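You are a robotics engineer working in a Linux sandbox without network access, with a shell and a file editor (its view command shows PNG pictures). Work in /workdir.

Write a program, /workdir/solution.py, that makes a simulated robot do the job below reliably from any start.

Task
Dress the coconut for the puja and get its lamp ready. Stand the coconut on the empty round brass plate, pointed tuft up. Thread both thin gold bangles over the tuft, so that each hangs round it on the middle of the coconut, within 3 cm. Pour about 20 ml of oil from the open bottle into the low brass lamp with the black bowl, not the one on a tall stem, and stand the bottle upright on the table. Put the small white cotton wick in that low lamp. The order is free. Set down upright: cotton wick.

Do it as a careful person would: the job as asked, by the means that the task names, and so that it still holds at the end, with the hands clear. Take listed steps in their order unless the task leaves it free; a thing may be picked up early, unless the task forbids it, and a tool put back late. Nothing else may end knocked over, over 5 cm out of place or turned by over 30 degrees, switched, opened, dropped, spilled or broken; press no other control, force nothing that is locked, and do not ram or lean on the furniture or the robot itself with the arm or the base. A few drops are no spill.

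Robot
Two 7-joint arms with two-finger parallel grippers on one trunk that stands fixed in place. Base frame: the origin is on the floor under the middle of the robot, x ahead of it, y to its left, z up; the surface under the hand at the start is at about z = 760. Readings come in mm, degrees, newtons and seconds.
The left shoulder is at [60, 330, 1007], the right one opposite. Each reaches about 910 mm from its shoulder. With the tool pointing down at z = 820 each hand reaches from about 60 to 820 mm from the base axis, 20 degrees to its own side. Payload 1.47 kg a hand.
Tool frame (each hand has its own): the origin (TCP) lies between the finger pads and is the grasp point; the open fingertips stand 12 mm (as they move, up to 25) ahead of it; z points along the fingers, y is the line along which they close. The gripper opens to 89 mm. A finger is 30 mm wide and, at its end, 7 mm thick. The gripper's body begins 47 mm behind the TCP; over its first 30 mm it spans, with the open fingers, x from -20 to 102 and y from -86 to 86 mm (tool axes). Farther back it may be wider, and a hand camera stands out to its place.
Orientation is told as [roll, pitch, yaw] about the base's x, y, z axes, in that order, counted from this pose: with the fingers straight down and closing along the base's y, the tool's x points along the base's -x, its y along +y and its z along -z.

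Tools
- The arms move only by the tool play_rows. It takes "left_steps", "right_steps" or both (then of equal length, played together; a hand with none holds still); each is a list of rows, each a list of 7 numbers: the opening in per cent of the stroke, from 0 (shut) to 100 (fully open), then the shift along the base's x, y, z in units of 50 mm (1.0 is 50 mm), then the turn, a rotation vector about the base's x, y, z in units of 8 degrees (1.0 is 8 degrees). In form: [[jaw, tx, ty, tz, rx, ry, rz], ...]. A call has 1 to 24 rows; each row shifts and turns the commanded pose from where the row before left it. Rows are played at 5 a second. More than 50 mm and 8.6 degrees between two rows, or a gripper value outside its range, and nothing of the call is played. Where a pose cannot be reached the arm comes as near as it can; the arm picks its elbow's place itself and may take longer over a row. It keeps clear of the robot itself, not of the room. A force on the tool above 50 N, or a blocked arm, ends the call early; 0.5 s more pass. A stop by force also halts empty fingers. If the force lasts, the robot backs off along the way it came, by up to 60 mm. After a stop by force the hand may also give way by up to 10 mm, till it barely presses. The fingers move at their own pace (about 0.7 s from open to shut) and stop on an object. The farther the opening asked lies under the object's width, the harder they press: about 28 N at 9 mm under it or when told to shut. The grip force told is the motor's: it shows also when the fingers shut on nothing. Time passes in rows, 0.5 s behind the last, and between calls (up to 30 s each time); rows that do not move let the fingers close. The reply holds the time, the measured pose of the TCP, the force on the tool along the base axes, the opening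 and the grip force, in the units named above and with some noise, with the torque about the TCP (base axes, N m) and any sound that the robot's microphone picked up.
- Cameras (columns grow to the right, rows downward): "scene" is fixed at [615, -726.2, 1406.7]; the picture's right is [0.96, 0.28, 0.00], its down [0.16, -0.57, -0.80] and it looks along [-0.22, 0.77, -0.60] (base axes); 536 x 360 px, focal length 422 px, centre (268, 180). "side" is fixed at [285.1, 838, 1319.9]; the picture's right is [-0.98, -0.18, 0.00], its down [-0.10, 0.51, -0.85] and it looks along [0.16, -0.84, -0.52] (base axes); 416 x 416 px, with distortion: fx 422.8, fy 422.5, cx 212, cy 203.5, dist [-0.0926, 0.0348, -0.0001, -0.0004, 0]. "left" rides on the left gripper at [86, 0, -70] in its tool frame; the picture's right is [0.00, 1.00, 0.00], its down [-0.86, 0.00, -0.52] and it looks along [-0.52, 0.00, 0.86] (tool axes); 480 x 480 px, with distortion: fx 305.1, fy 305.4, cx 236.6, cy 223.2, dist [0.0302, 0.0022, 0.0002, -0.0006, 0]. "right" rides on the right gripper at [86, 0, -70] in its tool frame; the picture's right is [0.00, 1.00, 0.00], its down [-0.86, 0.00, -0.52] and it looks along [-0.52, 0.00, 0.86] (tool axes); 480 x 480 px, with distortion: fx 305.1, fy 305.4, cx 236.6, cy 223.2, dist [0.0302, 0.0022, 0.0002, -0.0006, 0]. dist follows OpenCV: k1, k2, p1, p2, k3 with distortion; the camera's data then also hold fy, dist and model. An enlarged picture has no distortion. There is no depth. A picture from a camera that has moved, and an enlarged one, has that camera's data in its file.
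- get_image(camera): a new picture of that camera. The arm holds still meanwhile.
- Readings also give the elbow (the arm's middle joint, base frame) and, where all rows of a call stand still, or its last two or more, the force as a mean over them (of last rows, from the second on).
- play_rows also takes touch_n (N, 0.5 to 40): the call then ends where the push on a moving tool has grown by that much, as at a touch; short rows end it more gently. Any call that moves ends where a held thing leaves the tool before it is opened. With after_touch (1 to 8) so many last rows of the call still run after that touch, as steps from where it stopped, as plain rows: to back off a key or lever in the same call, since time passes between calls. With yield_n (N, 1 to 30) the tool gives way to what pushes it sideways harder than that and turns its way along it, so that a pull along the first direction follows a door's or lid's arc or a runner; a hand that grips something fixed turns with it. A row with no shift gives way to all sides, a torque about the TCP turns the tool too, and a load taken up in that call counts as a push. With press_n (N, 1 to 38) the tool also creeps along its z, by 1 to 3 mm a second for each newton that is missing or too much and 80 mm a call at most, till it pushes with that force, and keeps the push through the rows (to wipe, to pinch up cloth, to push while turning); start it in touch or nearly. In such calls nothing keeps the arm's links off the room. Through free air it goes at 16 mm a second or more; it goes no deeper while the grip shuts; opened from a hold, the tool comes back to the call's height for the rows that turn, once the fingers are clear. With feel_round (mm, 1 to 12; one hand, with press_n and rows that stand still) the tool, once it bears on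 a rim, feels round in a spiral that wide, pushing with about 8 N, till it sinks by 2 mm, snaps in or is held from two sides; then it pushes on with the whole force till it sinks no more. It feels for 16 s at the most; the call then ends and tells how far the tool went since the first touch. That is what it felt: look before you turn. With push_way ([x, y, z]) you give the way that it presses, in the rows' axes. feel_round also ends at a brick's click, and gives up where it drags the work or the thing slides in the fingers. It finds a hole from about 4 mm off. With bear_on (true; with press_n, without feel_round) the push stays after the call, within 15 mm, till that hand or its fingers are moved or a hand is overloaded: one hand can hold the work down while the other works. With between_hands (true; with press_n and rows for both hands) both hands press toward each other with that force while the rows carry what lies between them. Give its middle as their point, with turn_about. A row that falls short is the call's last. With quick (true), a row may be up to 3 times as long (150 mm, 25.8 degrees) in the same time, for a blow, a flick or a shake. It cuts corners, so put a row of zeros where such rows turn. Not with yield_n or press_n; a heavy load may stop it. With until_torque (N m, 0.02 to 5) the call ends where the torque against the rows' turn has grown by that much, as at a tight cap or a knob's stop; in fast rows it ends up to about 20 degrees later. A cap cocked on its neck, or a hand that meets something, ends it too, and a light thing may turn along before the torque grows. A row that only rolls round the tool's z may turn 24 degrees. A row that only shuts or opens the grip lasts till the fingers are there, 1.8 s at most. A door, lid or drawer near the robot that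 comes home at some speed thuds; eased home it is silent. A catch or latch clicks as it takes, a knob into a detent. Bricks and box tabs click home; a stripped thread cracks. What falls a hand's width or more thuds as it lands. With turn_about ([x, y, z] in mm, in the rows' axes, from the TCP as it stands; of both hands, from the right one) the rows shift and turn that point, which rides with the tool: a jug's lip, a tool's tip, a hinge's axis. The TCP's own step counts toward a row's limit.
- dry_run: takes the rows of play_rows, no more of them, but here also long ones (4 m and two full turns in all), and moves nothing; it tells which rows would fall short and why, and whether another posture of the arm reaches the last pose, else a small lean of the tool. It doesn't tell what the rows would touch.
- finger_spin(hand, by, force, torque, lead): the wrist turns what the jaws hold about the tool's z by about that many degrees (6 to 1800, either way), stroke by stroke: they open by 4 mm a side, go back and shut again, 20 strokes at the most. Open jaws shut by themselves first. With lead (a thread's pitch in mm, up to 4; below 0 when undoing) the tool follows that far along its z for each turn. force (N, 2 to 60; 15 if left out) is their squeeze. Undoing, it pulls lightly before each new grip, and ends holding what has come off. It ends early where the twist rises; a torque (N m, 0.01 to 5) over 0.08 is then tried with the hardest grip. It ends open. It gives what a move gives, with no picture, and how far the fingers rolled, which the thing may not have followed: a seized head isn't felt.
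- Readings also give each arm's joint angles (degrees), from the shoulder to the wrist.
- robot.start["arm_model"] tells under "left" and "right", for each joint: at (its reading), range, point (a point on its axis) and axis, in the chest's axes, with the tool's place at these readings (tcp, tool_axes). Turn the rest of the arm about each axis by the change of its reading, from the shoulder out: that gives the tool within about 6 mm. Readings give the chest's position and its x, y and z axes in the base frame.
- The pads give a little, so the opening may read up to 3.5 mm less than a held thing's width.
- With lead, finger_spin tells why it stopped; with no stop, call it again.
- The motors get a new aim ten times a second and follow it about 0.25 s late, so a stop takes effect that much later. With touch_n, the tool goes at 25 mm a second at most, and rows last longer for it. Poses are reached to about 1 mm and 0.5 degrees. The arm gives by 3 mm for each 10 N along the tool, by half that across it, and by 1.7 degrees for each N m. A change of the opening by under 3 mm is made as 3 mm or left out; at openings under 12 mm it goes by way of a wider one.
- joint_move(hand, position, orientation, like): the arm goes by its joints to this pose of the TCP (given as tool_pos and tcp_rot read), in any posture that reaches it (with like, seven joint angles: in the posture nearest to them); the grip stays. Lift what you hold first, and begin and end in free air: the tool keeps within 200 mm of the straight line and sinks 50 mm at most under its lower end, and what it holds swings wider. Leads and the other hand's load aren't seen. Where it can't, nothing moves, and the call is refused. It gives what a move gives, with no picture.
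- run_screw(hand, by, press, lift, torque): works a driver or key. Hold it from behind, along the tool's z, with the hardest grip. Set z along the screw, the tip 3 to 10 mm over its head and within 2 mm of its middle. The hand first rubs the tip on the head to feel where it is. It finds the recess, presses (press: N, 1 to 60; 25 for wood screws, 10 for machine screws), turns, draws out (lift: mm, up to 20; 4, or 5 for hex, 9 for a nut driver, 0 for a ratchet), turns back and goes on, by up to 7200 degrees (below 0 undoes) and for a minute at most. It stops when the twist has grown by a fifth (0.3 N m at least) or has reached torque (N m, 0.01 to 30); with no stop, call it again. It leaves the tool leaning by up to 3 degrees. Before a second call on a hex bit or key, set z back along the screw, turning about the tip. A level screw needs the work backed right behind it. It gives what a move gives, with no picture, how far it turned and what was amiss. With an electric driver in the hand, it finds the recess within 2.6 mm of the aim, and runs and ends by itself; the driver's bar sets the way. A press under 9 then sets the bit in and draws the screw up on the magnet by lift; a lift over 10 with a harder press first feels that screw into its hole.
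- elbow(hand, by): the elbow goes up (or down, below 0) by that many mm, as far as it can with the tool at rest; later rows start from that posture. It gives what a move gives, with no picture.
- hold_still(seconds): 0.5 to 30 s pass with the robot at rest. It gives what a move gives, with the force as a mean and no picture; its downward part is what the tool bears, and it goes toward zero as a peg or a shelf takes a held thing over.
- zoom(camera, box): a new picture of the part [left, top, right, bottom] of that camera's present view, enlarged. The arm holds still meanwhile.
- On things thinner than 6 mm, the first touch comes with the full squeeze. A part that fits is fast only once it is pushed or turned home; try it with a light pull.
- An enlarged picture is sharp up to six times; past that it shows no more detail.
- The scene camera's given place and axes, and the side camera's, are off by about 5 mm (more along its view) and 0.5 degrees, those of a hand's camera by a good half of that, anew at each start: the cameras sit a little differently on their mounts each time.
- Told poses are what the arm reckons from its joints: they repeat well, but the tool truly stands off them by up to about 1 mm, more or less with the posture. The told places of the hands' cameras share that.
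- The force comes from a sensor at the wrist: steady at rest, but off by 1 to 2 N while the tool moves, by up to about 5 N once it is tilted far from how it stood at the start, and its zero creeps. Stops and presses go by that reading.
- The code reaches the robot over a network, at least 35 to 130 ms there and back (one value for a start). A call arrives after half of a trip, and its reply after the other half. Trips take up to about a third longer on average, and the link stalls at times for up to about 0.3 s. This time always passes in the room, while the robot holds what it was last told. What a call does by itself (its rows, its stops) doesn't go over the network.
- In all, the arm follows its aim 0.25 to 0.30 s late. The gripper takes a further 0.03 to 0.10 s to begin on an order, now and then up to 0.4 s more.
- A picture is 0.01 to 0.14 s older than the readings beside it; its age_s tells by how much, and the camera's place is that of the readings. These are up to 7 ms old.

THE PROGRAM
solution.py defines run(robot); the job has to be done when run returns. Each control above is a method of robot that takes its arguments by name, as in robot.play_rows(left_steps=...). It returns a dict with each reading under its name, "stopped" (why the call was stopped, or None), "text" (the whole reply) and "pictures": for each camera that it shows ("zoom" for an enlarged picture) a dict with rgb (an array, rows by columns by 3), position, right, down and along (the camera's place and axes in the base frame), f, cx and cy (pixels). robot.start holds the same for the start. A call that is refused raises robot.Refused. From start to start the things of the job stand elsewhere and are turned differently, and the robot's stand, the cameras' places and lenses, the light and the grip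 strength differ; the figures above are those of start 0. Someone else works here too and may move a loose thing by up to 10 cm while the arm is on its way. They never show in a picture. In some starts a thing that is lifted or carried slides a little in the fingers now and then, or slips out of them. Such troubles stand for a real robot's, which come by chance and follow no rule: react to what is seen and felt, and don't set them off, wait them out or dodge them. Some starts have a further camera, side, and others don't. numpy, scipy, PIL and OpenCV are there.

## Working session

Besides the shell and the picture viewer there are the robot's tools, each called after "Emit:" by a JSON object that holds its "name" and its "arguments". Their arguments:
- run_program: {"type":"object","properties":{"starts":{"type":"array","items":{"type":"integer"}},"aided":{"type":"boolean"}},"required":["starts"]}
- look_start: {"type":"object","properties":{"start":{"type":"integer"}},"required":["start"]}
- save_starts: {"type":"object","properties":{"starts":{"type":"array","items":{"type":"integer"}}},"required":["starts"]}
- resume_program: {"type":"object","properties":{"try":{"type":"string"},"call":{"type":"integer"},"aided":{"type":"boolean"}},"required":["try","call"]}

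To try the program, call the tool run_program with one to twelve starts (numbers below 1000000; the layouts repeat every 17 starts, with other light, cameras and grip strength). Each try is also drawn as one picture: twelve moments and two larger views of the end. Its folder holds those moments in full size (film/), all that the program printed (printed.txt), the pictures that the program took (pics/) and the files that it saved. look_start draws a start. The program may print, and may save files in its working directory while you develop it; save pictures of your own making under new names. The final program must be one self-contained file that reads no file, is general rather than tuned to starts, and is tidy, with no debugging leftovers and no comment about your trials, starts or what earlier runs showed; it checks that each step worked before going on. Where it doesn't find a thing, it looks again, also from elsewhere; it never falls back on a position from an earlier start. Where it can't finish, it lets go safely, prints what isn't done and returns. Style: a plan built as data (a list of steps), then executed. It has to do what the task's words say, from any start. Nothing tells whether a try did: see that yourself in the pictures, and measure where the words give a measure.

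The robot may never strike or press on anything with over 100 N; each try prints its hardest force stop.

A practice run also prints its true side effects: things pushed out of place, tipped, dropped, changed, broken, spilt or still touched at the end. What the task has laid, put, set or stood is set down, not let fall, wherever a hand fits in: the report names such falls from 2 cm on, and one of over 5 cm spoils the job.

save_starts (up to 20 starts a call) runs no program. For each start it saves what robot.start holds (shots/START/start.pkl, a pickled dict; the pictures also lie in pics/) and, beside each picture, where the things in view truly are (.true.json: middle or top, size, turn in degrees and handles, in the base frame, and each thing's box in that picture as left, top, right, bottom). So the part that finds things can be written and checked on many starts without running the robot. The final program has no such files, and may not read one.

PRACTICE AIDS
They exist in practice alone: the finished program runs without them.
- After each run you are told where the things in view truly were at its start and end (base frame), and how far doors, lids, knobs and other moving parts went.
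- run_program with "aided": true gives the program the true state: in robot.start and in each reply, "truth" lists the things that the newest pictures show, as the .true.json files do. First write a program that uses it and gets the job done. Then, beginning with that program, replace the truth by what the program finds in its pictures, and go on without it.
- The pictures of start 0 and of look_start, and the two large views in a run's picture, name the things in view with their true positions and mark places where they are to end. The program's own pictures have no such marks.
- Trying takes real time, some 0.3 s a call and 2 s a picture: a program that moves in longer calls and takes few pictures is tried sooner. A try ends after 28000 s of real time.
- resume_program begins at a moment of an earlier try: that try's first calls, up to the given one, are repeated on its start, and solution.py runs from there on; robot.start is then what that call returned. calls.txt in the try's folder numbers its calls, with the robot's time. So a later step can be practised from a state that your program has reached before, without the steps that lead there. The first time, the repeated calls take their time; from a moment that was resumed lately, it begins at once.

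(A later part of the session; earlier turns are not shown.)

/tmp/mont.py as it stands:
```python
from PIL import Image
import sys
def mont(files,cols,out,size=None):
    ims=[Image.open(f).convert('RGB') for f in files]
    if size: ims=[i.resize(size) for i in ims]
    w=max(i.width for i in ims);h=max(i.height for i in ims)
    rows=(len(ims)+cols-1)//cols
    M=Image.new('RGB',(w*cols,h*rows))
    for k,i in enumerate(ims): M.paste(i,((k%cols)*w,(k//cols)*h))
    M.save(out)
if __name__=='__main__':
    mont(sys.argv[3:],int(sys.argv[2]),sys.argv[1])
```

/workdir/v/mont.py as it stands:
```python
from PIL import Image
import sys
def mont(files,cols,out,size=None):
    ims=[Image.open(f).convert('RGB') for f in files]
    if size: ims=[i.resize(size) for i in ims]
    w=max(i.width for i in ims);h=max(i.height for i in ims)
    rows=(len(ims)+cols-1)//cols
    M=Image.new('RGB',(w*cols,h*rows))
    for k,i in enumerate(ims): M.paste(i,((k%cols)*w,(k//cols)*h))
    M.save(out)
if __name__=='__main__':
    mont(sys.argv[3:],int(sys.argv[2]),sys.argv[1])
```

View /workdir/v/a.png

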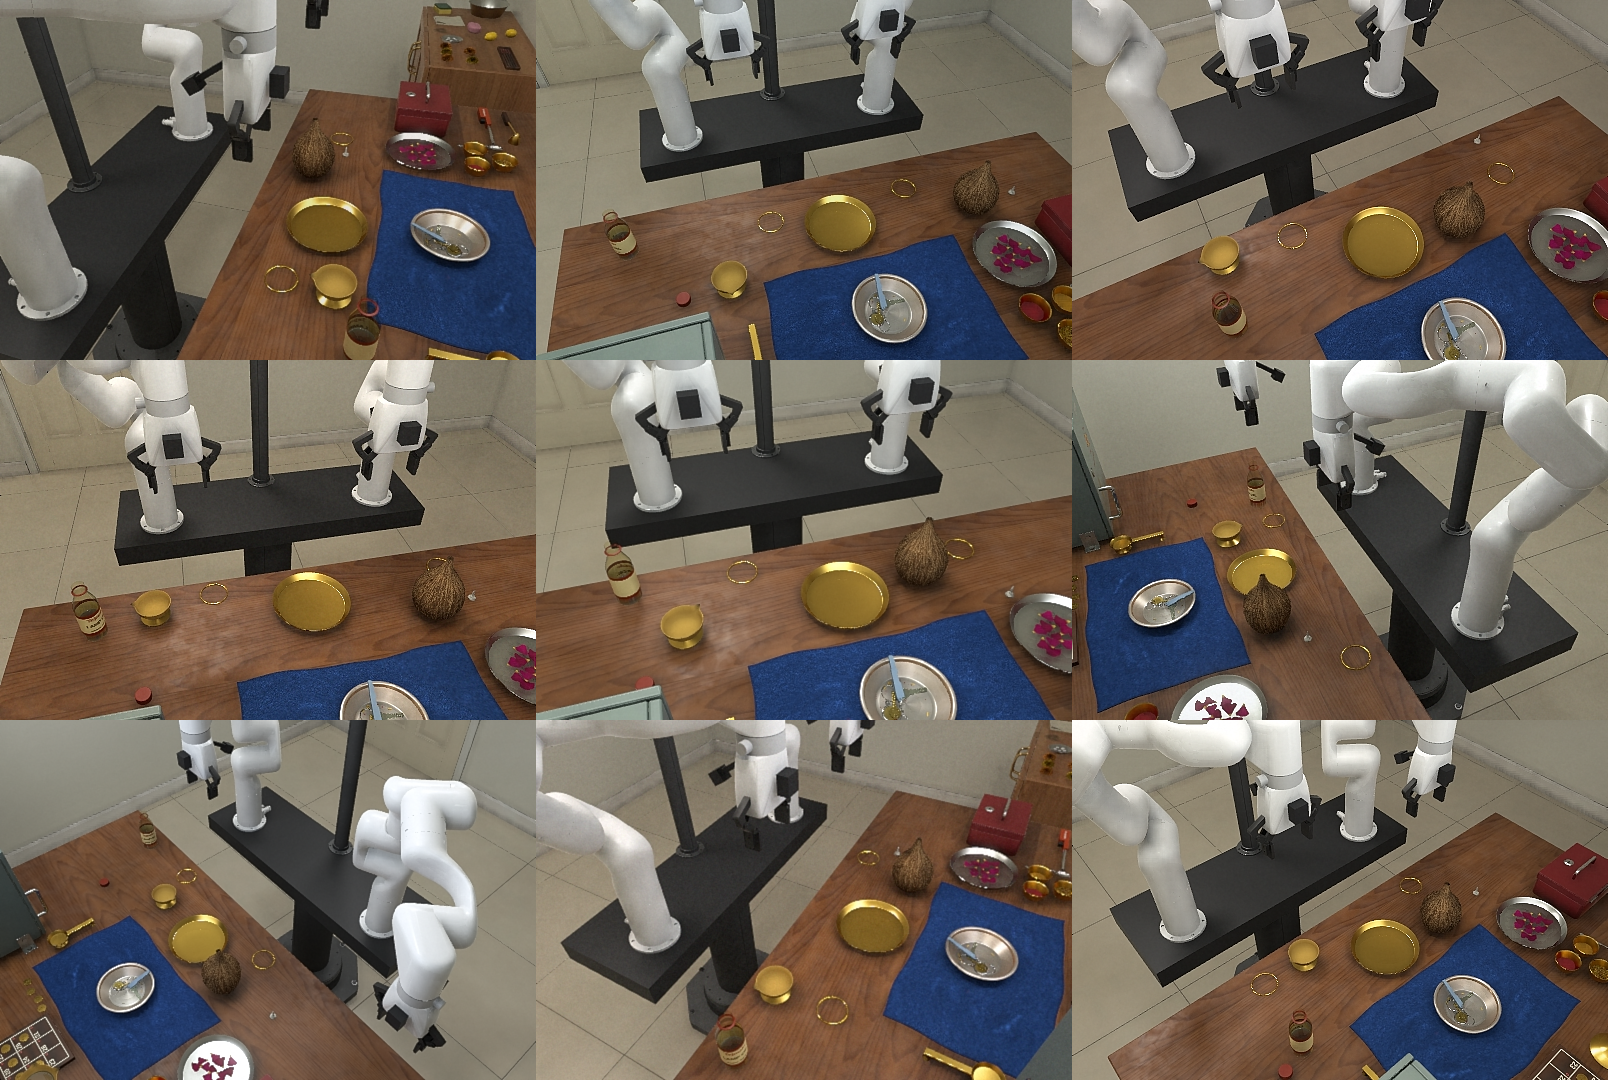

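View /workdir/v/b.png

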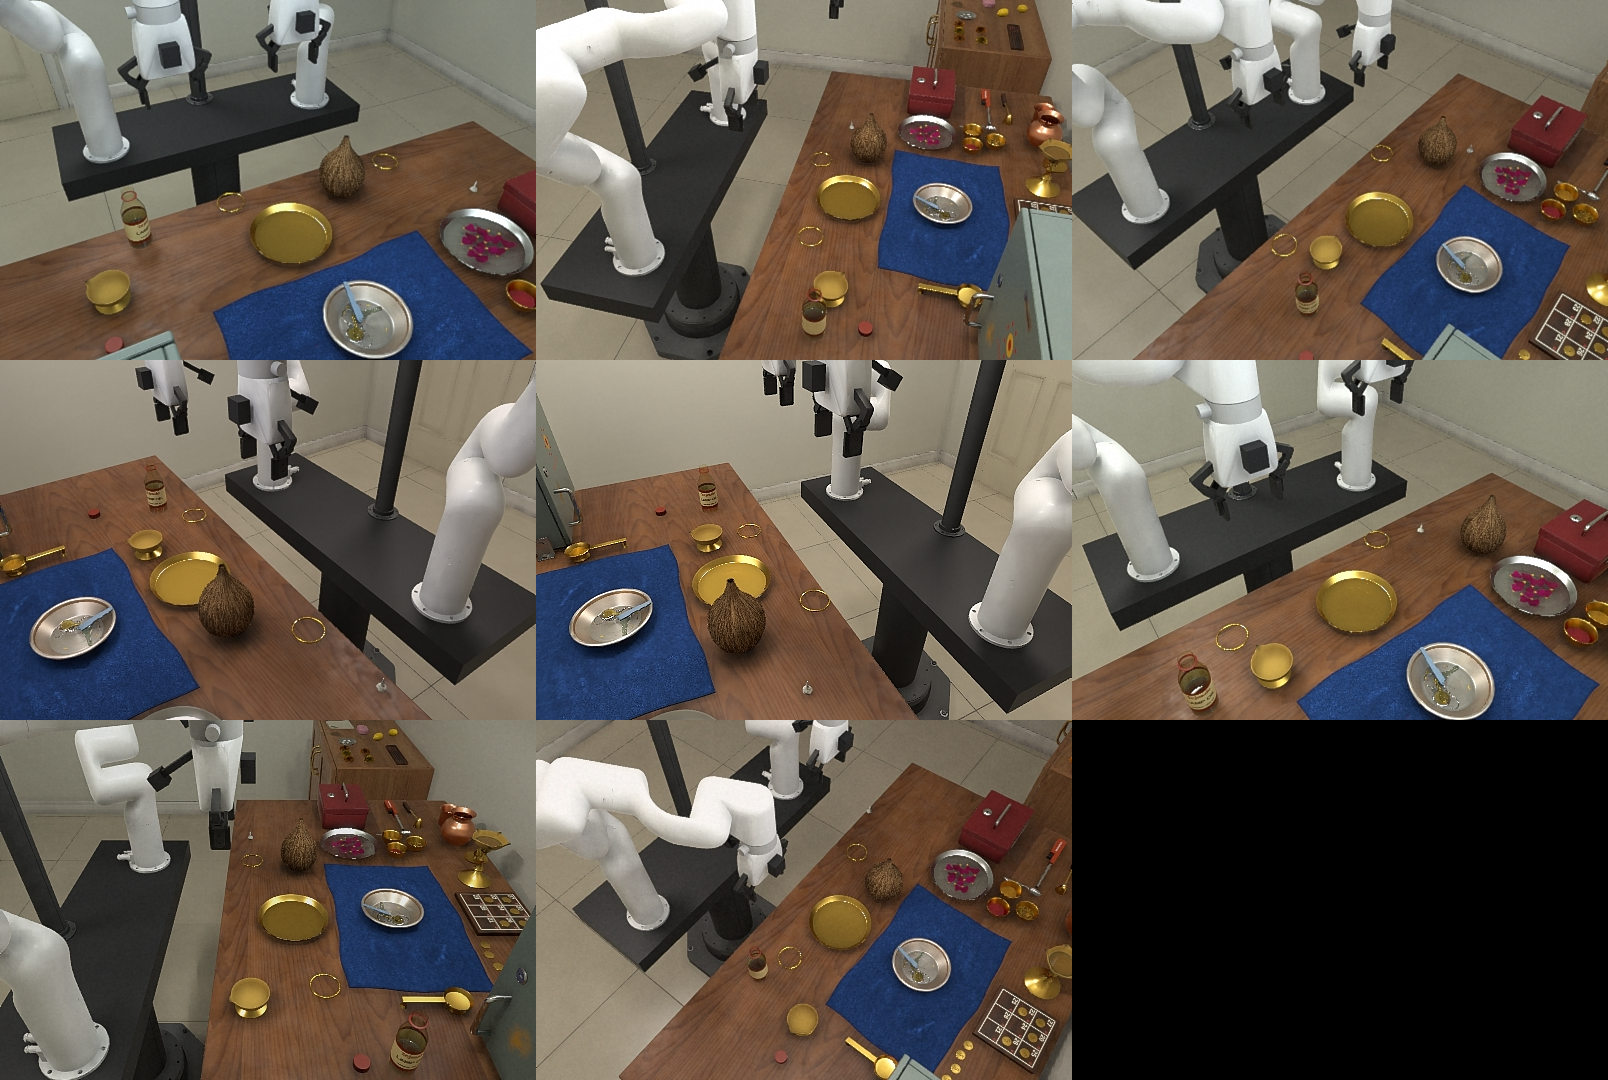

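```bash
cd /workdir; python3 /tmp/mont.py v/a.png 4 shots/{1,2,3,4}/pics/000_right.png shots/{1,2,3,4}/pics/000_left.png shots/{5,9}/pics/000_right.png shots/{12,15}/pics/000_left.png; python3 - <<'E'
import pickle
for i in range(17):
    s=pickle.load(open(f'/workdir/shots/{i}/start.pkl','rb'))
    print(i,s['left_joint angles'],s['right_joint angles'],[(c,p['rgb'].shape[:2],p['f']) for c,p in s['pictures'].items()], s['pictures']['side']['position'])
E
```

```text
0 [99.0, -32.7, -58.1, 97.5, -27.7, 99.9, -139.7] [91.9, -30.0, -53.8, 115.7, -24.2, 83.9, -135.1] [('scene', (360, 536), 421.9), ('right', (480, 480), 305.1), ('left', (480, 480), 305.1), ('side', (416, 416), 422.8)] [ 285.1  838.  1319.9]
1 [60.8, -28.3, -22.5, 116.4, -10.5, 90.2, -139.3] [64.6, -30.1, -25.0, 116.3, -12.3, 91.4, -137.7] [('scene', (360, 536), 425.5), ('right', (480, 480), 305.1), ('left', (480, 480), 305.1), ('side', (416, 416), 400.9)] [ 950.3  787.8 1344.7]
2 [57.7, -22.0, -19.2, 109.4, -7.1, 91.5, -140.4] [59.8, -20.9, -20.6, 108.0, -7.2, 91.7, -139.7] [('scene', (360, 536), 426.5), ('right', (480, 480), 305.1), ('left', (480, 480), 305.1), ('side', (416, 416), 337.0)] [1030.8  632.9 1188.2]
3 [81.3, -23.6, -47.3, 115.0, -17.2, 81.9, -140.9] [74.2, -41.4, -41.9, 124.6, -26.5, 88.9, -139.4] [('scene', (360, 536), 434.5), ('right', (480, 480), 305.1), ('left', (480, 480), 305.1), ('side', (416, 416), 336.0)] [ 940.1  618.6 1334.2]
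4 [81.8, -22.6, -48.0, 115.4, -16.8, 80.6, -141.1] [79.0, -33.4, -44.9, 118.9, -22.9, 86.4, -139.3] [('scene', (360, 536), 466.6), ('right', (480, 480), 305.1), ('left', (480, 480), 305.1), ('side', (416, 416), 510.6)] [ 240.2 1206.7 1262.3]
5 [64.0, -28.5, -25.0, 119.7, -11.7, 86.6, -137.7] [87.1, -37.0, -50.4, 109.9, -27.7, 95.1, -139.5] [('scene', (360, 536), 494.5), ('right', (480, 480), 305.1), ('left', (480, 480), 305.1), ('side', (416, 416), 383.7)] [ 221.3  783.8 1295.1]
6 [-22.5, 7.7, -20.1, 97.8, 2.7, 74.9, 136.8] [60.9, -20.6, -21.3, 104.7, -7.4, 94.6, -139.7] [('scene', (360, 536), 494.5), ('right', (480, 480), 305.1), ('left', (480, 480), 305.1), ('side', (416, 416), 452.4)] [ 824.5  951.5 1336.1]
7 [38.7, -15.5, -2.0, 110.5, -0.6, 85.0, -143.3] [75.7, -41.6, -39.9, 117.0, -25.4, 96.5, -139.5] [('scene', (360, 536), 413.3), ('right', (480, 480), 305.1), ('left', (480, 480), 305.1), ('side', (416, 416), 434.4)] [  50.3  638.  1257.5]
8 [36.5, -22.9, -15.1, 118.2, -5.7, 84.1, -156.7] [64.1, -26.2, -24.1, 110.5, -10.4, 93.6, -138.5] [('scene', (360, 536), 494.5), ('right', (480, 480), 305.1), ('left', (480, 480), 305.1), ('side', (416, 416), 510.6)] [ 239.6 1155.2 1440.2]
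9 [45.9, -15.0, -7.7, 116.8, -2.1, 78.1, -141.2] [92.0, -37.5, -52.4, 118.2, -29.0, 87.3, -132.4] [('scene', (360, 536), 442.0), ('right', (480, 480), 305.1), ('left', (480, 480), 305.1), ('side', (416, 416), 383.9)] [ -50.2  794.1 1279.8]
10 [-54.2, -16.1, 17.5, 116.0, 4.9, 79.4, 141.7] [67.5, -38.4, -26.2, 116.7, -16.2, 98.4, -136.1] [('scene', (360, 536), 494.5), ('right', (480, 480), 305.1), ('left', (480, 480), 305.1), ('side', (416, 416), 446.4)] [ 262.4 -897.  1246.8]
11 [84.1, -36.1, -48.6, 121.3, -26.6, 84.9, -136.1] [58.6, -20.9, -19.7, 111.1, -6.9, 88.8, -139.8] [('scene', (360, 536), 494.5), ('right', (480, 480), 305.1), ('left', (480, 480), 305.1), ('side', (416, 416), 426.2)] [ 403.7  900.  1275.6]
12 [51.3, -18.4, -13.4, 116.4, -4.3, 81.4, -141.0] [92.3, -37.1, -52.7, 117.8, -28.8, 87.3, -132.4] [('scene', (360, 536), 424.4), ('right', (480, 480), 305.1), ('left', (480, 480), 305.1), ('side', (416, 416), 419.2)] [ 379.4 -822.2 1227.2]
13 [49.0, -20.5, -12.6, 108.9, -4.4, 91.2, -142.9] [60.8, -32.8, -22.7, 117.2, -12.1, 93.5, -139.4] [('scene', (360, 536), 377.6), ('right', (480, 480), 305.1), ('left', (480, 480), 305.1), ('side', (416, 416), 510.6)] [ 313.1 1146.2 1152.7]
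14 [49.1, -18.8, -12.3, 104.3, -4.0, 94.1, -142.9] [93.8, -35.5, -52.9, 113.9, -27.4, 89.5, -132.9] [('scene', (360, 536), 414.7), ('right', (480, 480), 305.1), ('left', (480, 480), 305.1), ('side', (416, 416), 510.6)] [  898.8 -1061.6  1315.3]
15 [60.4, -33.5, -22.6, 118.0, -12.3, 93.4, -139.5] [64.9, -29.2, -24.9, 113.1, -12.0, 93.7, -137.9] [('scene', (360, 536), 418.4), ('right', (480, 480), 305.1), ('left', (480, 480), 305.1), ('side', (416, 416), 380.3)] [ 797.9  902.  1096.9]
16 [68.7, -27.5, -27.4, 112.4, -12.3, 92.4, -136.5] [65.7, -21.6, -36.3, 117.9, -12.8, 80.0, -146.4] [('scene', (360, 536), 473.5), ('right', (480, 480), 305.1), ('left', (480, 480), 305.1), ('side', (416, 416), 404.9)] [ 883.2  750.7 1320.1]
```

View /workdir/v/a.png

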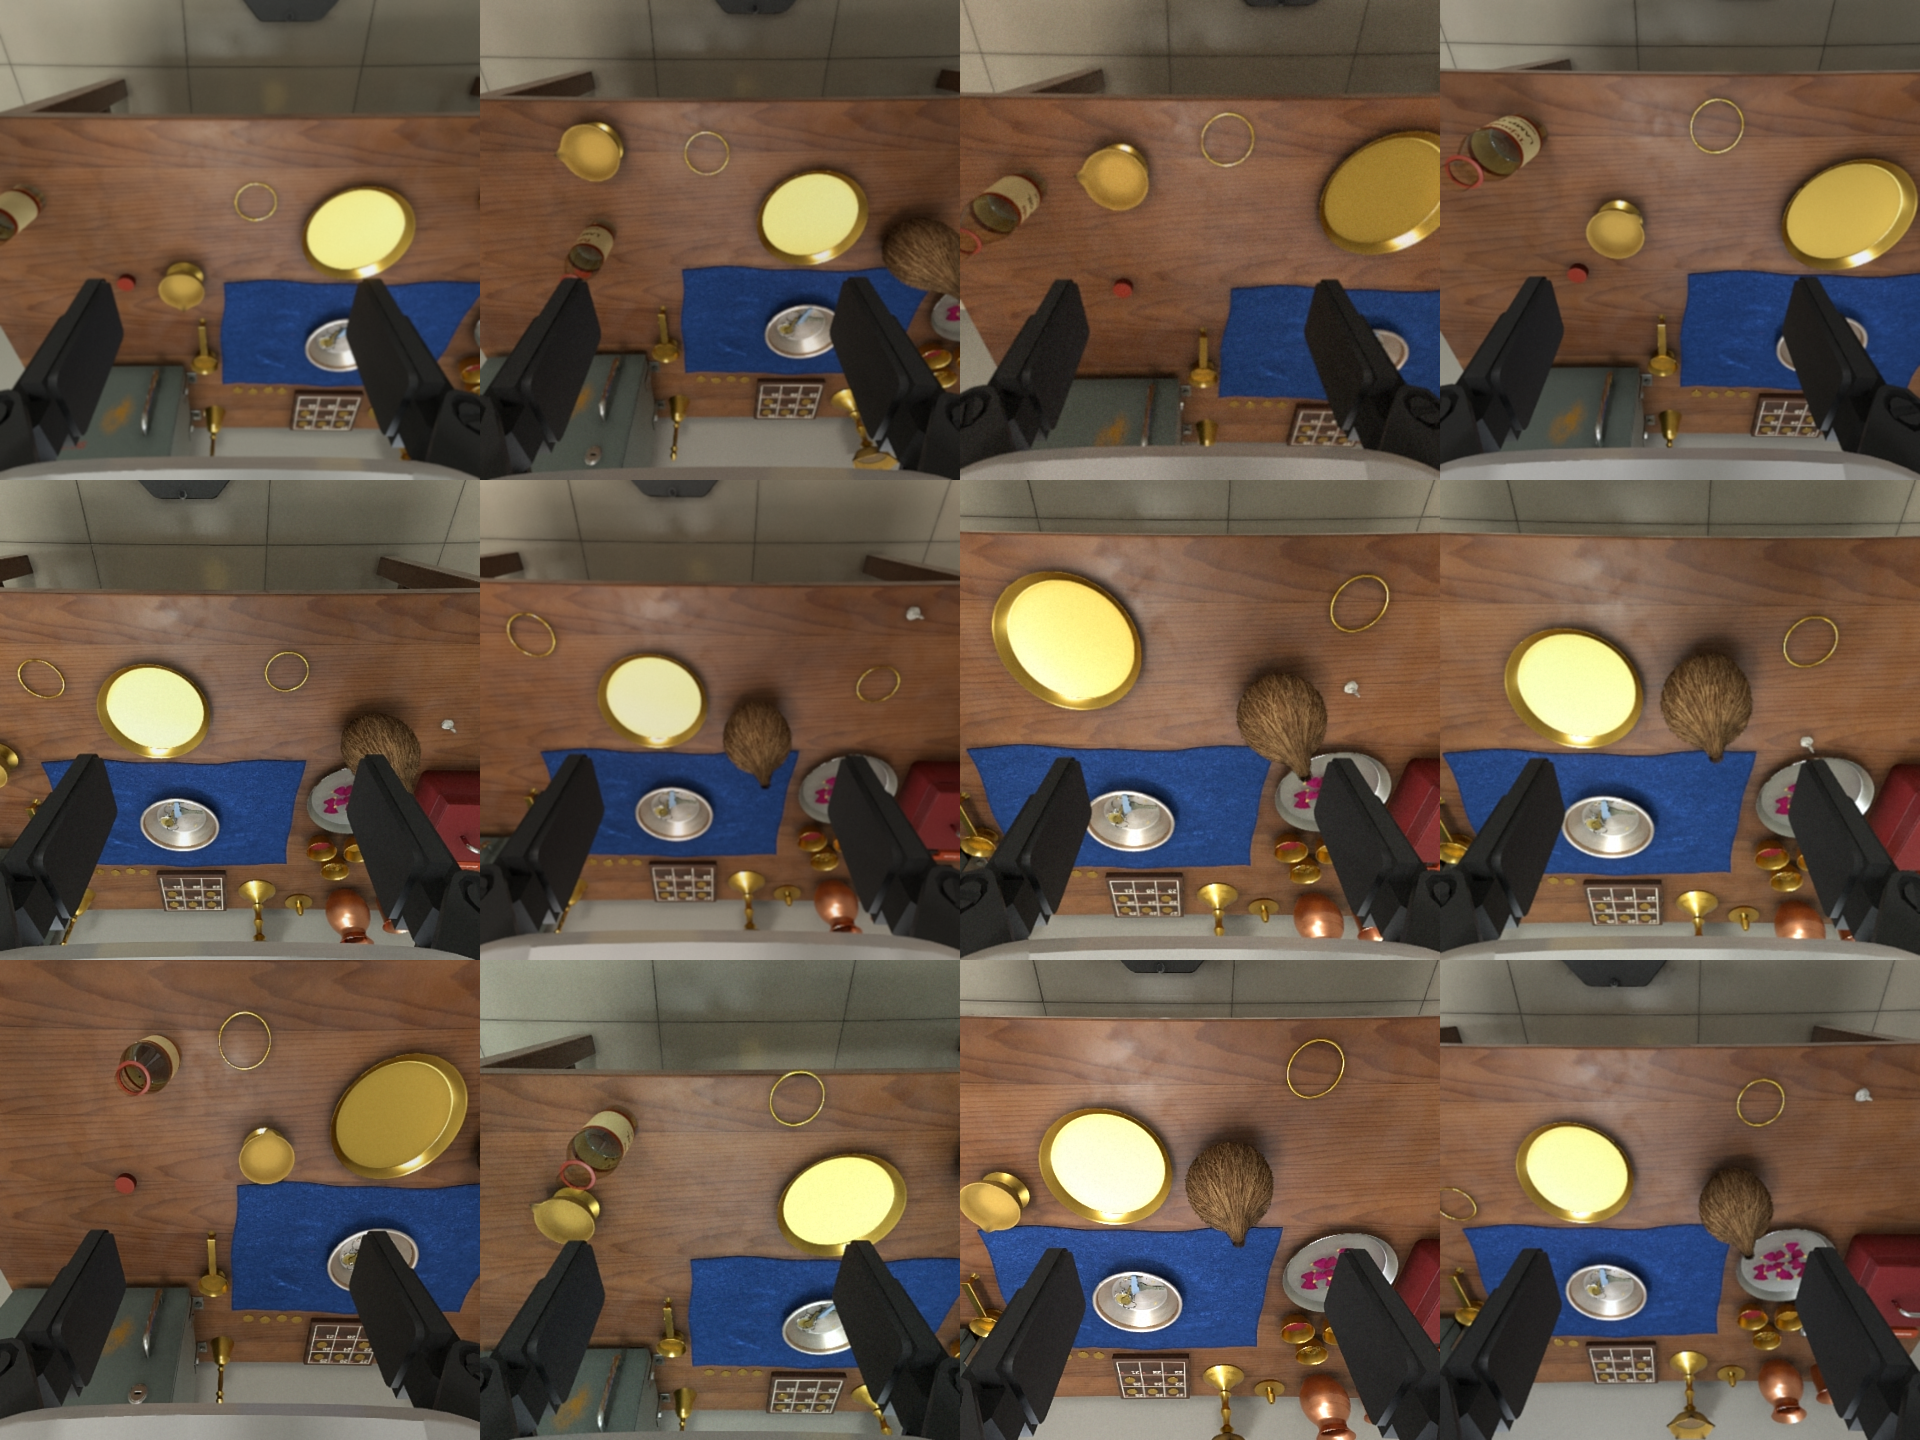

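```bash
cd /workdir; cat > solution.py <<'E'
import numpy as np, os, sys, time
from PIL import Image
def proj(p,X):
    d=np.array(X,float)-p['position']
    x,y,z=d@p['right'],d@p['down'],d@p['along']
    return p['cx']+p['f']*x/z,p['cy']+p['f']*y/z,z
def run(robot):
    s=robot.start
    print(os.getcwd(), sys.version, [a for a in dir(robot) if not a.startswith('_')])
    print(s['truth'])
    th=s['truth']
    if isinstance(th,dict): th=th['things']
    for name,cams in (('lamp oil bottle',('side','right','scene')),('coconut',('side','scene')),('low brass lamp',('side','right')),('cotton wick',('side','left')),('gold bangle',('side',))):
        t=[t for t in th if t['name']==name][0]
        for c in cams:
            p=s['pictures'][c]
            u,v,z=proj(p,t['centre'])
            h=max(max(t['size'])*0.65*p['f']/z,12)
            try:
                r=robot.zoom(camera=c,box=[u-h,v-h,u+h,v+h])
                z=r['pictures']['zoom']
                print(name,c,[u-h,v-h,u+h,v+h],{k:(v if k!='rgb' else v.shape) for k,v in z.items()})
            except robot.Refused as e: print('refused',e)
    print(r['text'])
    r=robot.hold_still(seconds=2); print(r)
    r=robot.dry_run(right_steps=[[100,0,0,-1,0,0,0],[100,20,0,0,0,0,0]]); print(r)
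    r=robot.play_rows(right_steps=[[100,0,0,-.2,0,0,0]]); print({k:v for k,v in r.items() if k not in('pictures','truth')}, list(r['pictures']))
E
```

```text
(no output)
```

Emit:
{"name": "run_program", "arguments": {"starts": [10], "aided": true}}

```text
start 10: the program ran to its end; ended at 4 s after 13 calls; force stops 0; side effects: none; picture: runs/002_start10/film.png
truly, at the start (base frame, mm): coconut middle [571.0, 185.0, 838.0], turned 4.0 degrees; brass flower plate middle [545.0, -20.0, 769.0], turned -90.0 degrees; gold bangle middle [435.0, 140.0, 762.0], turned 30.0 degrees; gold bangle middle [473.0, -179.0, 762.0], turned 19.0 degrees; lamp oil bottle middle [541.0, -448.0, 834.0], turned -106.0 degrees; low brass lamp middle [561.0, -342.0, 781.0], turned 151.0 degrees; puja table top [770.0, 0.0, 760.0], turned -90.0 degrees; cotton wick middle [499.0, 328.0, 774.0], turned 13.0 degrees; kubera lamp top [558.0, -347.0, 782.0], turned 151.0 degrees; cash box lock middle [702.0, 555.0, 826.0], turned to 0.0 degrees (shut 0.0, open 90.0); cash box lid middle [746.0, 555.0, 840.0], turned to -0.0 degrees (shut 0.0, open 105.0)
truly, at the end (base frame, mm): coconut middle [571.0, 185.0, 838.0], turned 4.0 degrees; brass flower plate middle [545.0, -20.0, 769.0], turned -90.0 degrees; gold bangle middle [435.0, 140.0, 762.0], turned 30.0 degrees; gold bangle middle [473.0, -179.0, 762.0], turned 19.0 degrees; lamp oil bottle middle [541.0, -448.0, 834.0], turned -106.0 degrees; low brass lamp middle [561.0, -342.0, 781.0], turned 151.0 degrees; puja table top [770.0, 0.0, 760.0], turned -90.0 degrees; cotton wick middle [499.0, 328.0, 774.0], turned 13.0 degrees; kubera lamp top [558.0, -347.0, 782.0], turned 151.0 degrees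; cash box lock middle [702.0, 555.0, 826.0], turned to 0.0 degrees (shut 0.0, open 90.0); cash box lid middle [746.0, 555.0, 840.0], turned to -0.0 degrees (shut 0.0, open 105.0)
truly, parts that move: cash box lock turns from 0 (shut) to 90 (open) degrees: 0 at the start, 0 to 0 on the way, 0 at the end; cash box lid turns from 0 (shut) to 105 (open) degrees: -0 at the start, -0 to -0 on the way, -0 at the end
8.0]}, {'name': 'low brass lamp', 'centre': [561.0, -342.0, 781.0], 'size': [78.0, 88.0, 43.0], 'yaw': 151.0, 'tilt': 0, 'foot_top_z': [760.0, 803.0]}, {'name': 'puja table', 'top': [770.0, 0.0, 760.0], 'size': [1360.0, 780.0], 'yaw': -90.0}, {'name': 'cotton wick', 'centre': [499.0, 328.0, 774.0], 'size': [16.0, 16.0, 28.0], 'yaw': 13.0, 'tilt': 0, 'foot_top_z': [760.0, 788.0]}, {'name': 'kubera lamp', 'top': [558.0, -347.0, 782.0], 'size': [44.0, 44.0], 'yaw': 151.0}, {'name': 'cash box lock', 'centre': [702.0, 555.0, 826.0], 'handles': [[704.0, 555.0, 864.0]], 'moves': 'turns', 'axis': [0.0, 0.0, 1.0], 'pivot': [704.0, 555.0, 846.0], 'now': 0.0, 'shut_open': [0.0, 90.0]}, {'name': 'cash box lid', 'centre': [746.0, 555.0, 840.0], 'handles': [[750.0, 555.0, 869.0]], 'moves': 'turns', 'axis': [0.0, 1.0, 0.0], 'pivot': [822.0, 555.0, 820.0], 'now': -0.0, 'shut_open': [0.0, 105.0]}], 'pictures': {}}
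{'stopped': None, 'text': "t: 4.1\nleft_tool_pos: [392.9, 553.1, 1068.7]\nleft_tcp_rot: [0.0, 0.0, 0.0]\nleft_wrist_force: [0.0, -0.1, 0.0]\nleft_wrist_torque: [0.01, 0.0, 0.0]\nleft_width: 88.9\nleft_grasp_force: 0.2\nleft_joint angles: [-54.2, -16.1, 17.5, 116.0, 4.9, 79.4, 141.7]\nleft_elbow: [54.1, 294.0, 1302.0]\nright_tool_pos: [331.8, -208.0, 1132.9]\nright_tcp_rot: [0.0, 0.0, 0.0]\nright_wrist_force: [0.1, -0.1, 0.0]\nright_wrist_torque: [0.03, 0.02, 0.0]\nright_width: 88.9\nright_grasp_force: 0.1\nright_joint angles: [67.2, -39.0, -26.4, 118.7, -16.4, 97.0, -135.9]\nright_elbow: [24.0, -475.1, 1264.2]\nright joints allow a turn about the tool's z of: [360.0, -110.0]\nchest position: [0.1, 0.0, 1007.0]\nchest axes: [[1.0, 0.0, 0.0], [0.0, 1.0, 0.0], [0.0, 0.0, 1.0]]", 't': 4.1, 'left_tool_pos': [392.9, 553.1, 1068.7], 'left_tcp_rot': [0.0, 0.0, 0.0], 'left_wrist_force': [0.0, -0.1, 0.0], 'left_wrist_torque': [0.01, 0.0, 0.0], 'left_width': 88.9, 'left_grasp_force': 0.2, 'left_joint angles': [-54.2, -16.1, 17.5, 116.0, 4.9, 79.4, 141.7], 'left_elbow': [54.1, 294.0, 1302.0], 'right_tool_pos': [331.8, -208.0, 1132.9], 'right_tcp_rot': [0.0, 0.0, 0.0], 'right_wrist_force': [0.1, -0.1, 0.0], 'right_wrist_torque': [0.03, 0.02, 0.0], 'right_width': 88.9, 'right_grasp_force': 0.1, 'right_joint angles': [67.2, -39.0, -26.4, 118.7, -16.4, 97.0, -135.9], 'right_elbow': [24.0, -475.1, 1264.2], "right joints allow a turn about the tool's z of": [360.0, -110.0], 'chest position': [0.1, 0.0, 1007.0], 'chest axes': [[1.0, 0.0, 0.0], [0.0, 1.0, 0.0], [0.0, 0.0, 1.0]]} []
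```

```bash
cd /workdir/runs/002_start10; ls . pics film; cat calls.txt; cut -c1-900 printed.txt | head -40; python3 /tmp/mont.py /workdir/v/a.png 4 $(ls pics/*zoom*.png | head -12)
```

```text
.:
calls.txt
film
film.png
pics
printed.txt
solution.py

film:
00_0s.png
01_0s.png
02_0s.png
03_0s.png
04_0s.png
05_0s.png
06_4s.png
07_4s.png
08_4s.png
09_4s.png
10_4s.png
11_4s.png

pics:
000_left.json
000_left.png
000_right.json
000_right.png
000_scene.json
000_scene.png
000_side.json
000_side.png
001_zoom.json
001_zoom.png
002_zoom.json
002_zoom.png
003_zoom.json
003_zoom.png
004_zoom.json
004_zoom.png
005_zoom.json
005_zoom.png
006_zoom.json
006_zoom.png
007_zoom.json
007_zoom.png
008_zoom.json
008_zoom.png
009_zoom.json
009_zoom.png
010_zoom.json
010_zoom.png
1 0.1 s zoom
2 0.1 s zoom
3 0.2 s zoom
4 0.3 s zoom
5 0.3 s zoom
6 0.4 s zoom
7 0.5 s zoom
8 0.5 s zoom
9 0.6 s zoom
10 0.7 s zoom
11 3.2 s hold_still
12 3.3 s dry_run
13 4.1 s play_rows
/workdir/runs/002_start10 3.13.15 (main, Aug  5 2026, 12:25:43) [GCC 15.3.0] ['Refused', 'start']
[{'name': 'coconut', 'centre': [571.0, 185.0, 838.0], 'size': [108.0, 105.0, 156.0], 'yaw': 4.0, 'tilt': 0, 'foot_top_z': [760.0, 916.0]}, {'name': 'brass flower plate', 'centre': [545.0, -20.0, 769.0], 'size': [180.0, 177.0, 18.0], 'yaw': -90.0, 'tilt': 0, 'foot_top_z': [760.0, 778.0]}, {'name': 'gold bangle', 'centre': [435.0, 140.0, 762.0], 'size': [70.0, 70.0, 6.0], 'yaw': 30.0, 'tilt': 0, 'foot_top_z': [759.0, 765.0]}, {'name': 'gold bangle', 'centre': [473.0, -179.0, 762.0], 'size': [70.0, 70.0, 6.0], 'yaw': 19.0, 'tilt': 0, 'foot_top_z': [759.0, 765.0]}, {'name': 'lamp oil bottle', 'centre': [541.0, -448.0, 834.0], 'size': [50.0, 50.0, 148.0], 'yaw': -106.0, 'tilt': 0, 'foot_top_z': [760.0, 908.0]}, {'name': 'low brass lamp', 'centre':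 [561.0, -342.0, 781.0], 'size': [78.0, 88.0, 43.0], 'yaw': 151.0, 'tilt': 0, 'foot_top_z': [760.0, 803.0]}, {'name': 'puja table', 'top': [770.0, 0
lamp oil bottle side [np.float64(254.24043300623316), np.float64(261.62153507955986), np.float64(391.1091994414678), np.float64(398.4903015147945)] {'position': array([ 262.4, -897. , 1246.8]), 'right': array([ 0.9673, -0.2537,  0.    ]), 'down': array([-0.1009, -0.3847, -0.9175]), 'along': array([ 0.2328,  0.8875, -0.3977]), 'f': 1298.6, 'cx': -122.3, 'cy': -169.6, 'age_s': 0.114, 'rgb': (416, 416, 3)}
lamp oil bottle right [np.float64(22.360620644770428), np.float64(197.9420693165063), np.float64(145.21227933315433), np.float64(320.79372800489017)] {'position': array([ 245.3, -208.2, 1213.1]), 'right': array([ 3.0e-04,  1.0e+00, -1.3e-03]), 'down': array([8.553e-01, 4.000e-04, 5.182e-01]), 'along': array([ 0.5182, -0.0013, -0.8553]), 'f': 1200.2, 'cx': 833.0, 'cy': 98.9, 'age_s': 0.016, 'rgb': (480, 480, 3)}
lamp oil bottle scene [np.float64(232.40023149140413), np.float64(262.71300550173123), np.float64(324.2961411460468), np.float64(354.608915156374)] {'position': array([  661.8, -1034.1,  1721. ]), 'right': array([0.9715, 0.2372, 0.    ]), 'down': array([ 0.1569, -0.6428, -0.7498]), 'along': array([-0.1778,  0.7284, -0.6617]), 'f': 1937.3, 'cx': 227.5, 'cy': -324.0, 'age_s': 0.088, 'rgb': (360, 536, 3)}
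coconut side [np.float64(183.08140139719467), np.float64(138.59335799699613), np.float64(258.85788039081115), np.float64(214.3698369906126)] {'position': array([ 262.4, -897. , 1246.8]), 'right': array([ 0.9673, -0.2537,  0.    ]), 'down': array([-0.1009, -0.3847, -0.9175]), 'along': array([ 0.2328,  0.8875, -0.3977]), 'f': 2441.8, 'cx': 158.4, 'cy': 356.3, 'age_s': 0.068, 'rgb': (416, 416, 3)}
coconut scene [np.float64(301.0764587077158), np.float64(101.19105047240166), np.float64(368.4531061433571), np.float64(168.56769790804302)] {'position': array([  661.8, -1034.1,  1721. ]), 'right': array([0.9715, 0.2372, 0.    ]), 'down': array([ 0.1569, -0.6428, -0.7498]), 'along': array([-0.1778,  0.7284, -0.6617]), 'f': 2641.5, 'cx': -88.8, 'cy': 420.9, 'age_s': 0.085, 'rgb': (360, 536, 3)}
low brass lamp side [np.float64(266.25687187013784), np.float64(279.08274582563274), np.float64(334.5914566889244), np.float64(347.4173306444193)] {'position': array([ 262.4, -897. , 1246.8]), 'right': array([ 0.9673, -0.2537,  0.    ]), 'down': array([-0.1009, -0.3847, -0.9175]), 'along': array([ 0.2328,  0.8875, -0.3977]), 'f': 2636.5, 'cx': -321.4, 'cy': -448.7, 'age_s': 0.065, 'rgb': (416, 416, 3)}
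low brass lamp right [np.float64(127.65808151312297), np.float64(216.9879346433304), np.float64(193.09364103850282), np.float64(282.42349416871025)] {'position': array([ 245.2, -208.2, 1213.1]), 'right': array([ 1.0e-04,  1.0e+00, -1.2e-03]), 'down': array([8.554e-01, 5.000e-04, 5.180e-01]), 'along': array([ 0.518 , -0.0011, -0.8554]), 'f': 2243.8, 'cx': 797.9, 'cy': 45.7, 'age_s': 0.034, 'rgb': (480, 480, 3)}
cotton wick side [np.float64(172.51088506060444), np.float64(170.9177435904822), np.float64(196.51088506060444), np.float64(194.9177435904822)] {'position': array([ 262.4, -897. , 1246.8]), 'right': array([ 0.9673, -0.2537,  0.    ]), 'down': array([-0.1009, -0.3847, -0.9175]), 'along': array([ 0.2328,  0.8875, -0.3977]), 'f': 6717.0, 'cx': 622.0, 'cy': 518.3, 'age_s': 0.062, 'rgb': (416, 416, 3)}
cotton wick left [np.float64(55.77111887201937), np.float64(192.22464616250525), np.float64(82.80231002232512), np.float64(219.255837312811)] {'position': array([ 306.6,  553.7, 1137.5]), 'right': array([ 4.e-04,  1.e+00, -7.e-04]), 'down': array([ 0.8558, -0.    ,  0.5174]), 'along': array([ 5.174e-01, -8.000e-04, -8.558e-01]), 'f': 4637.3, 'cx': 2756.4, 'cy': 502.9, 'age_s': 0.032, 'rgb': (480, 480, 3)}
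gold bangle side [np.float64(157.18100989753322), np.float64(196.90255049635928), np.float64(192.40303697555038), np.float64(232.12457757437645)] {'position': array([ 262.4, -897. , 1246.8]), 'right': array([ 0.9673, -0.2537,  0.    ]), 'down': array([-0.1009, -0.3847, -0.9175]), 'along': array([ 0.2328,  0.8875, -0.3977]), 'f': 5260.2, 'cx': 646.5, 'cy': 78.1, 'age_s': 0.069, 'rgb': (416, 416, 3)}
11.78 times; it has an f, cx and cy of its own
{'stopped': None, 'text': 't: 3.2\nleft_tool_pos: [392.8, 553.2, 1068.7]\nleft_tcp_rot: [0.0, 0.0, 0.0]\nleft_wrist_force: [0.0, 0.0, -0.1]\nleft_mean force: [0.03, 0.0, 0.0]\nleft_wrist_torque: [-0.01, 0.0, 0.0]\nleft_width: 88.9\nleft_grasp_force: 0.1\nleft_joint angles: [-54.2, -16.1, 17.5, 116.0, 4.9, 79.4, 141.7]\nleft_elbow: [52.9, 294.1, 1302.2]\nright_tool_pos: [331.9, -208.1, 1142.5]\nright_tcp_rot: [0.0, 0.0, 0.0]\nright_wrist_force: [-0.1, -0.1, 0.0]\nright_mean force: [-0.02, -0.01, -0.04]\nright_wrist_torque: [0.02, -0.01, 0.0]\nright_width: 88.9\nright_grasp_force: 0.0\nright_joint angles: [67.5, -38.4, -26.2, 116.7, -16.2, 98.4, -136.1]\nright_elbow: [25.9, -473.0, 1266.1]\nchest position: [0.1, 0.0, 1007.0]\nchest axes: [[1.0, 0.0, 0.0], [0.0, 1.0, 0.0], [0.0, 0.0, 1.0]]', 't': 3.2, 'left_tool_pos': [392.8, 553.2, 1068.7], 'left_tcp_rot': [0.0, 0.0, 0.0], 'left_wrist_forc
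{'stopped': None, 'text': 'right hand would fall short: row 2 (row 2: joint 7 at its end (1 is at the shoulder); short by 650.0 mm and 0.0 degrees; no clear posture reaches the last pose from here)', 'right hand would fall short': 'row 2 (row 2: joint 7 at its end (1 is at the shoulder); short by 650.0 mm and 0.0 degrees; no clear posture reaches the last pose from here)', 'truth': [{'name': 'coconut', 'centre': [571.0, 185.0, 838.0], 'size': [108.0, 105.0, 156.0], 'yaw': 4.0, 'tilt': 0, 'foot_top_z': [760.0, 916.0]}, {'name': 'brass flower plate', 'centre': [545.0, -20.0, 769.0], 'size': [180.0, 177.0, 18.0], 'yaw': -90.0, 'tilt': 0, 'foot_top_z': [760.0, 778.0]}, {'name': 'gold bangle', 'centre': [435.0, 140.0, 762.0], 'size': [70.0, 70.0, 6.0], 'yaw': 30.0, 'tilt': 0, 'foot_top_z': [759.0, 765.0]}, {'name': 'gold bangle', 'centre': [473.0, -179.0, 762.0], 'size': [70.0, 70.0, 6.0], 'y
{'stopped': None, 'text': "t: 4.1\nleft_tool_pos: [392.9, 553.1, 1068.7]\nleft_tcp_rot: [0.0, 0.0, 0.0]\nleft_wrist_force: [0.0, -0.1, 0.0]\nleft_wrist_torque: [0.01, 0.0, 0.0]\nleft_width: 88.9\nleft_grasp_force: 0.2\nleft_joint angles: [-54.2, -16.1, 17.5, 116.0, 4.9, 79.4, 141.7]\nleft_elbow: [54.1, 294.0, 1302.0]\nright_tool_pos: [331.8, -208.0, 1132.9]\nright_tcp_rot: [0.0, 0.0, 0.0]\nright_wrist_force: [0.1, -0.1, 0.0]\nright_wrist_torque: [0.03, 0.02, 0.0]\nright_width: 88.9\nright_grasp_force: 0.1\nright_joint angles: [67.2, -39.0, -26.4, 118.7, -16.4, 97.0, -135.9]\nright_elbow: [24.0, -475.1, 1264.2]\nright joints allow a turn about the tool's z of: [360.0, -110.0]\nchest position: [0.1, 0.0, 1007.0]\nchest axes: [[1.0, 0.0, 0.0], [0.0, 1.0, 0.0], [0.0, 0.0, 1.0]]", 't': 4.1, 'left_tool_pos': [392.9, 553.1, 1068.7], 'left_tcp_rot': [0.0, 0.0, 0.0], 'left_wrist_force': [0.0, -0.
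```

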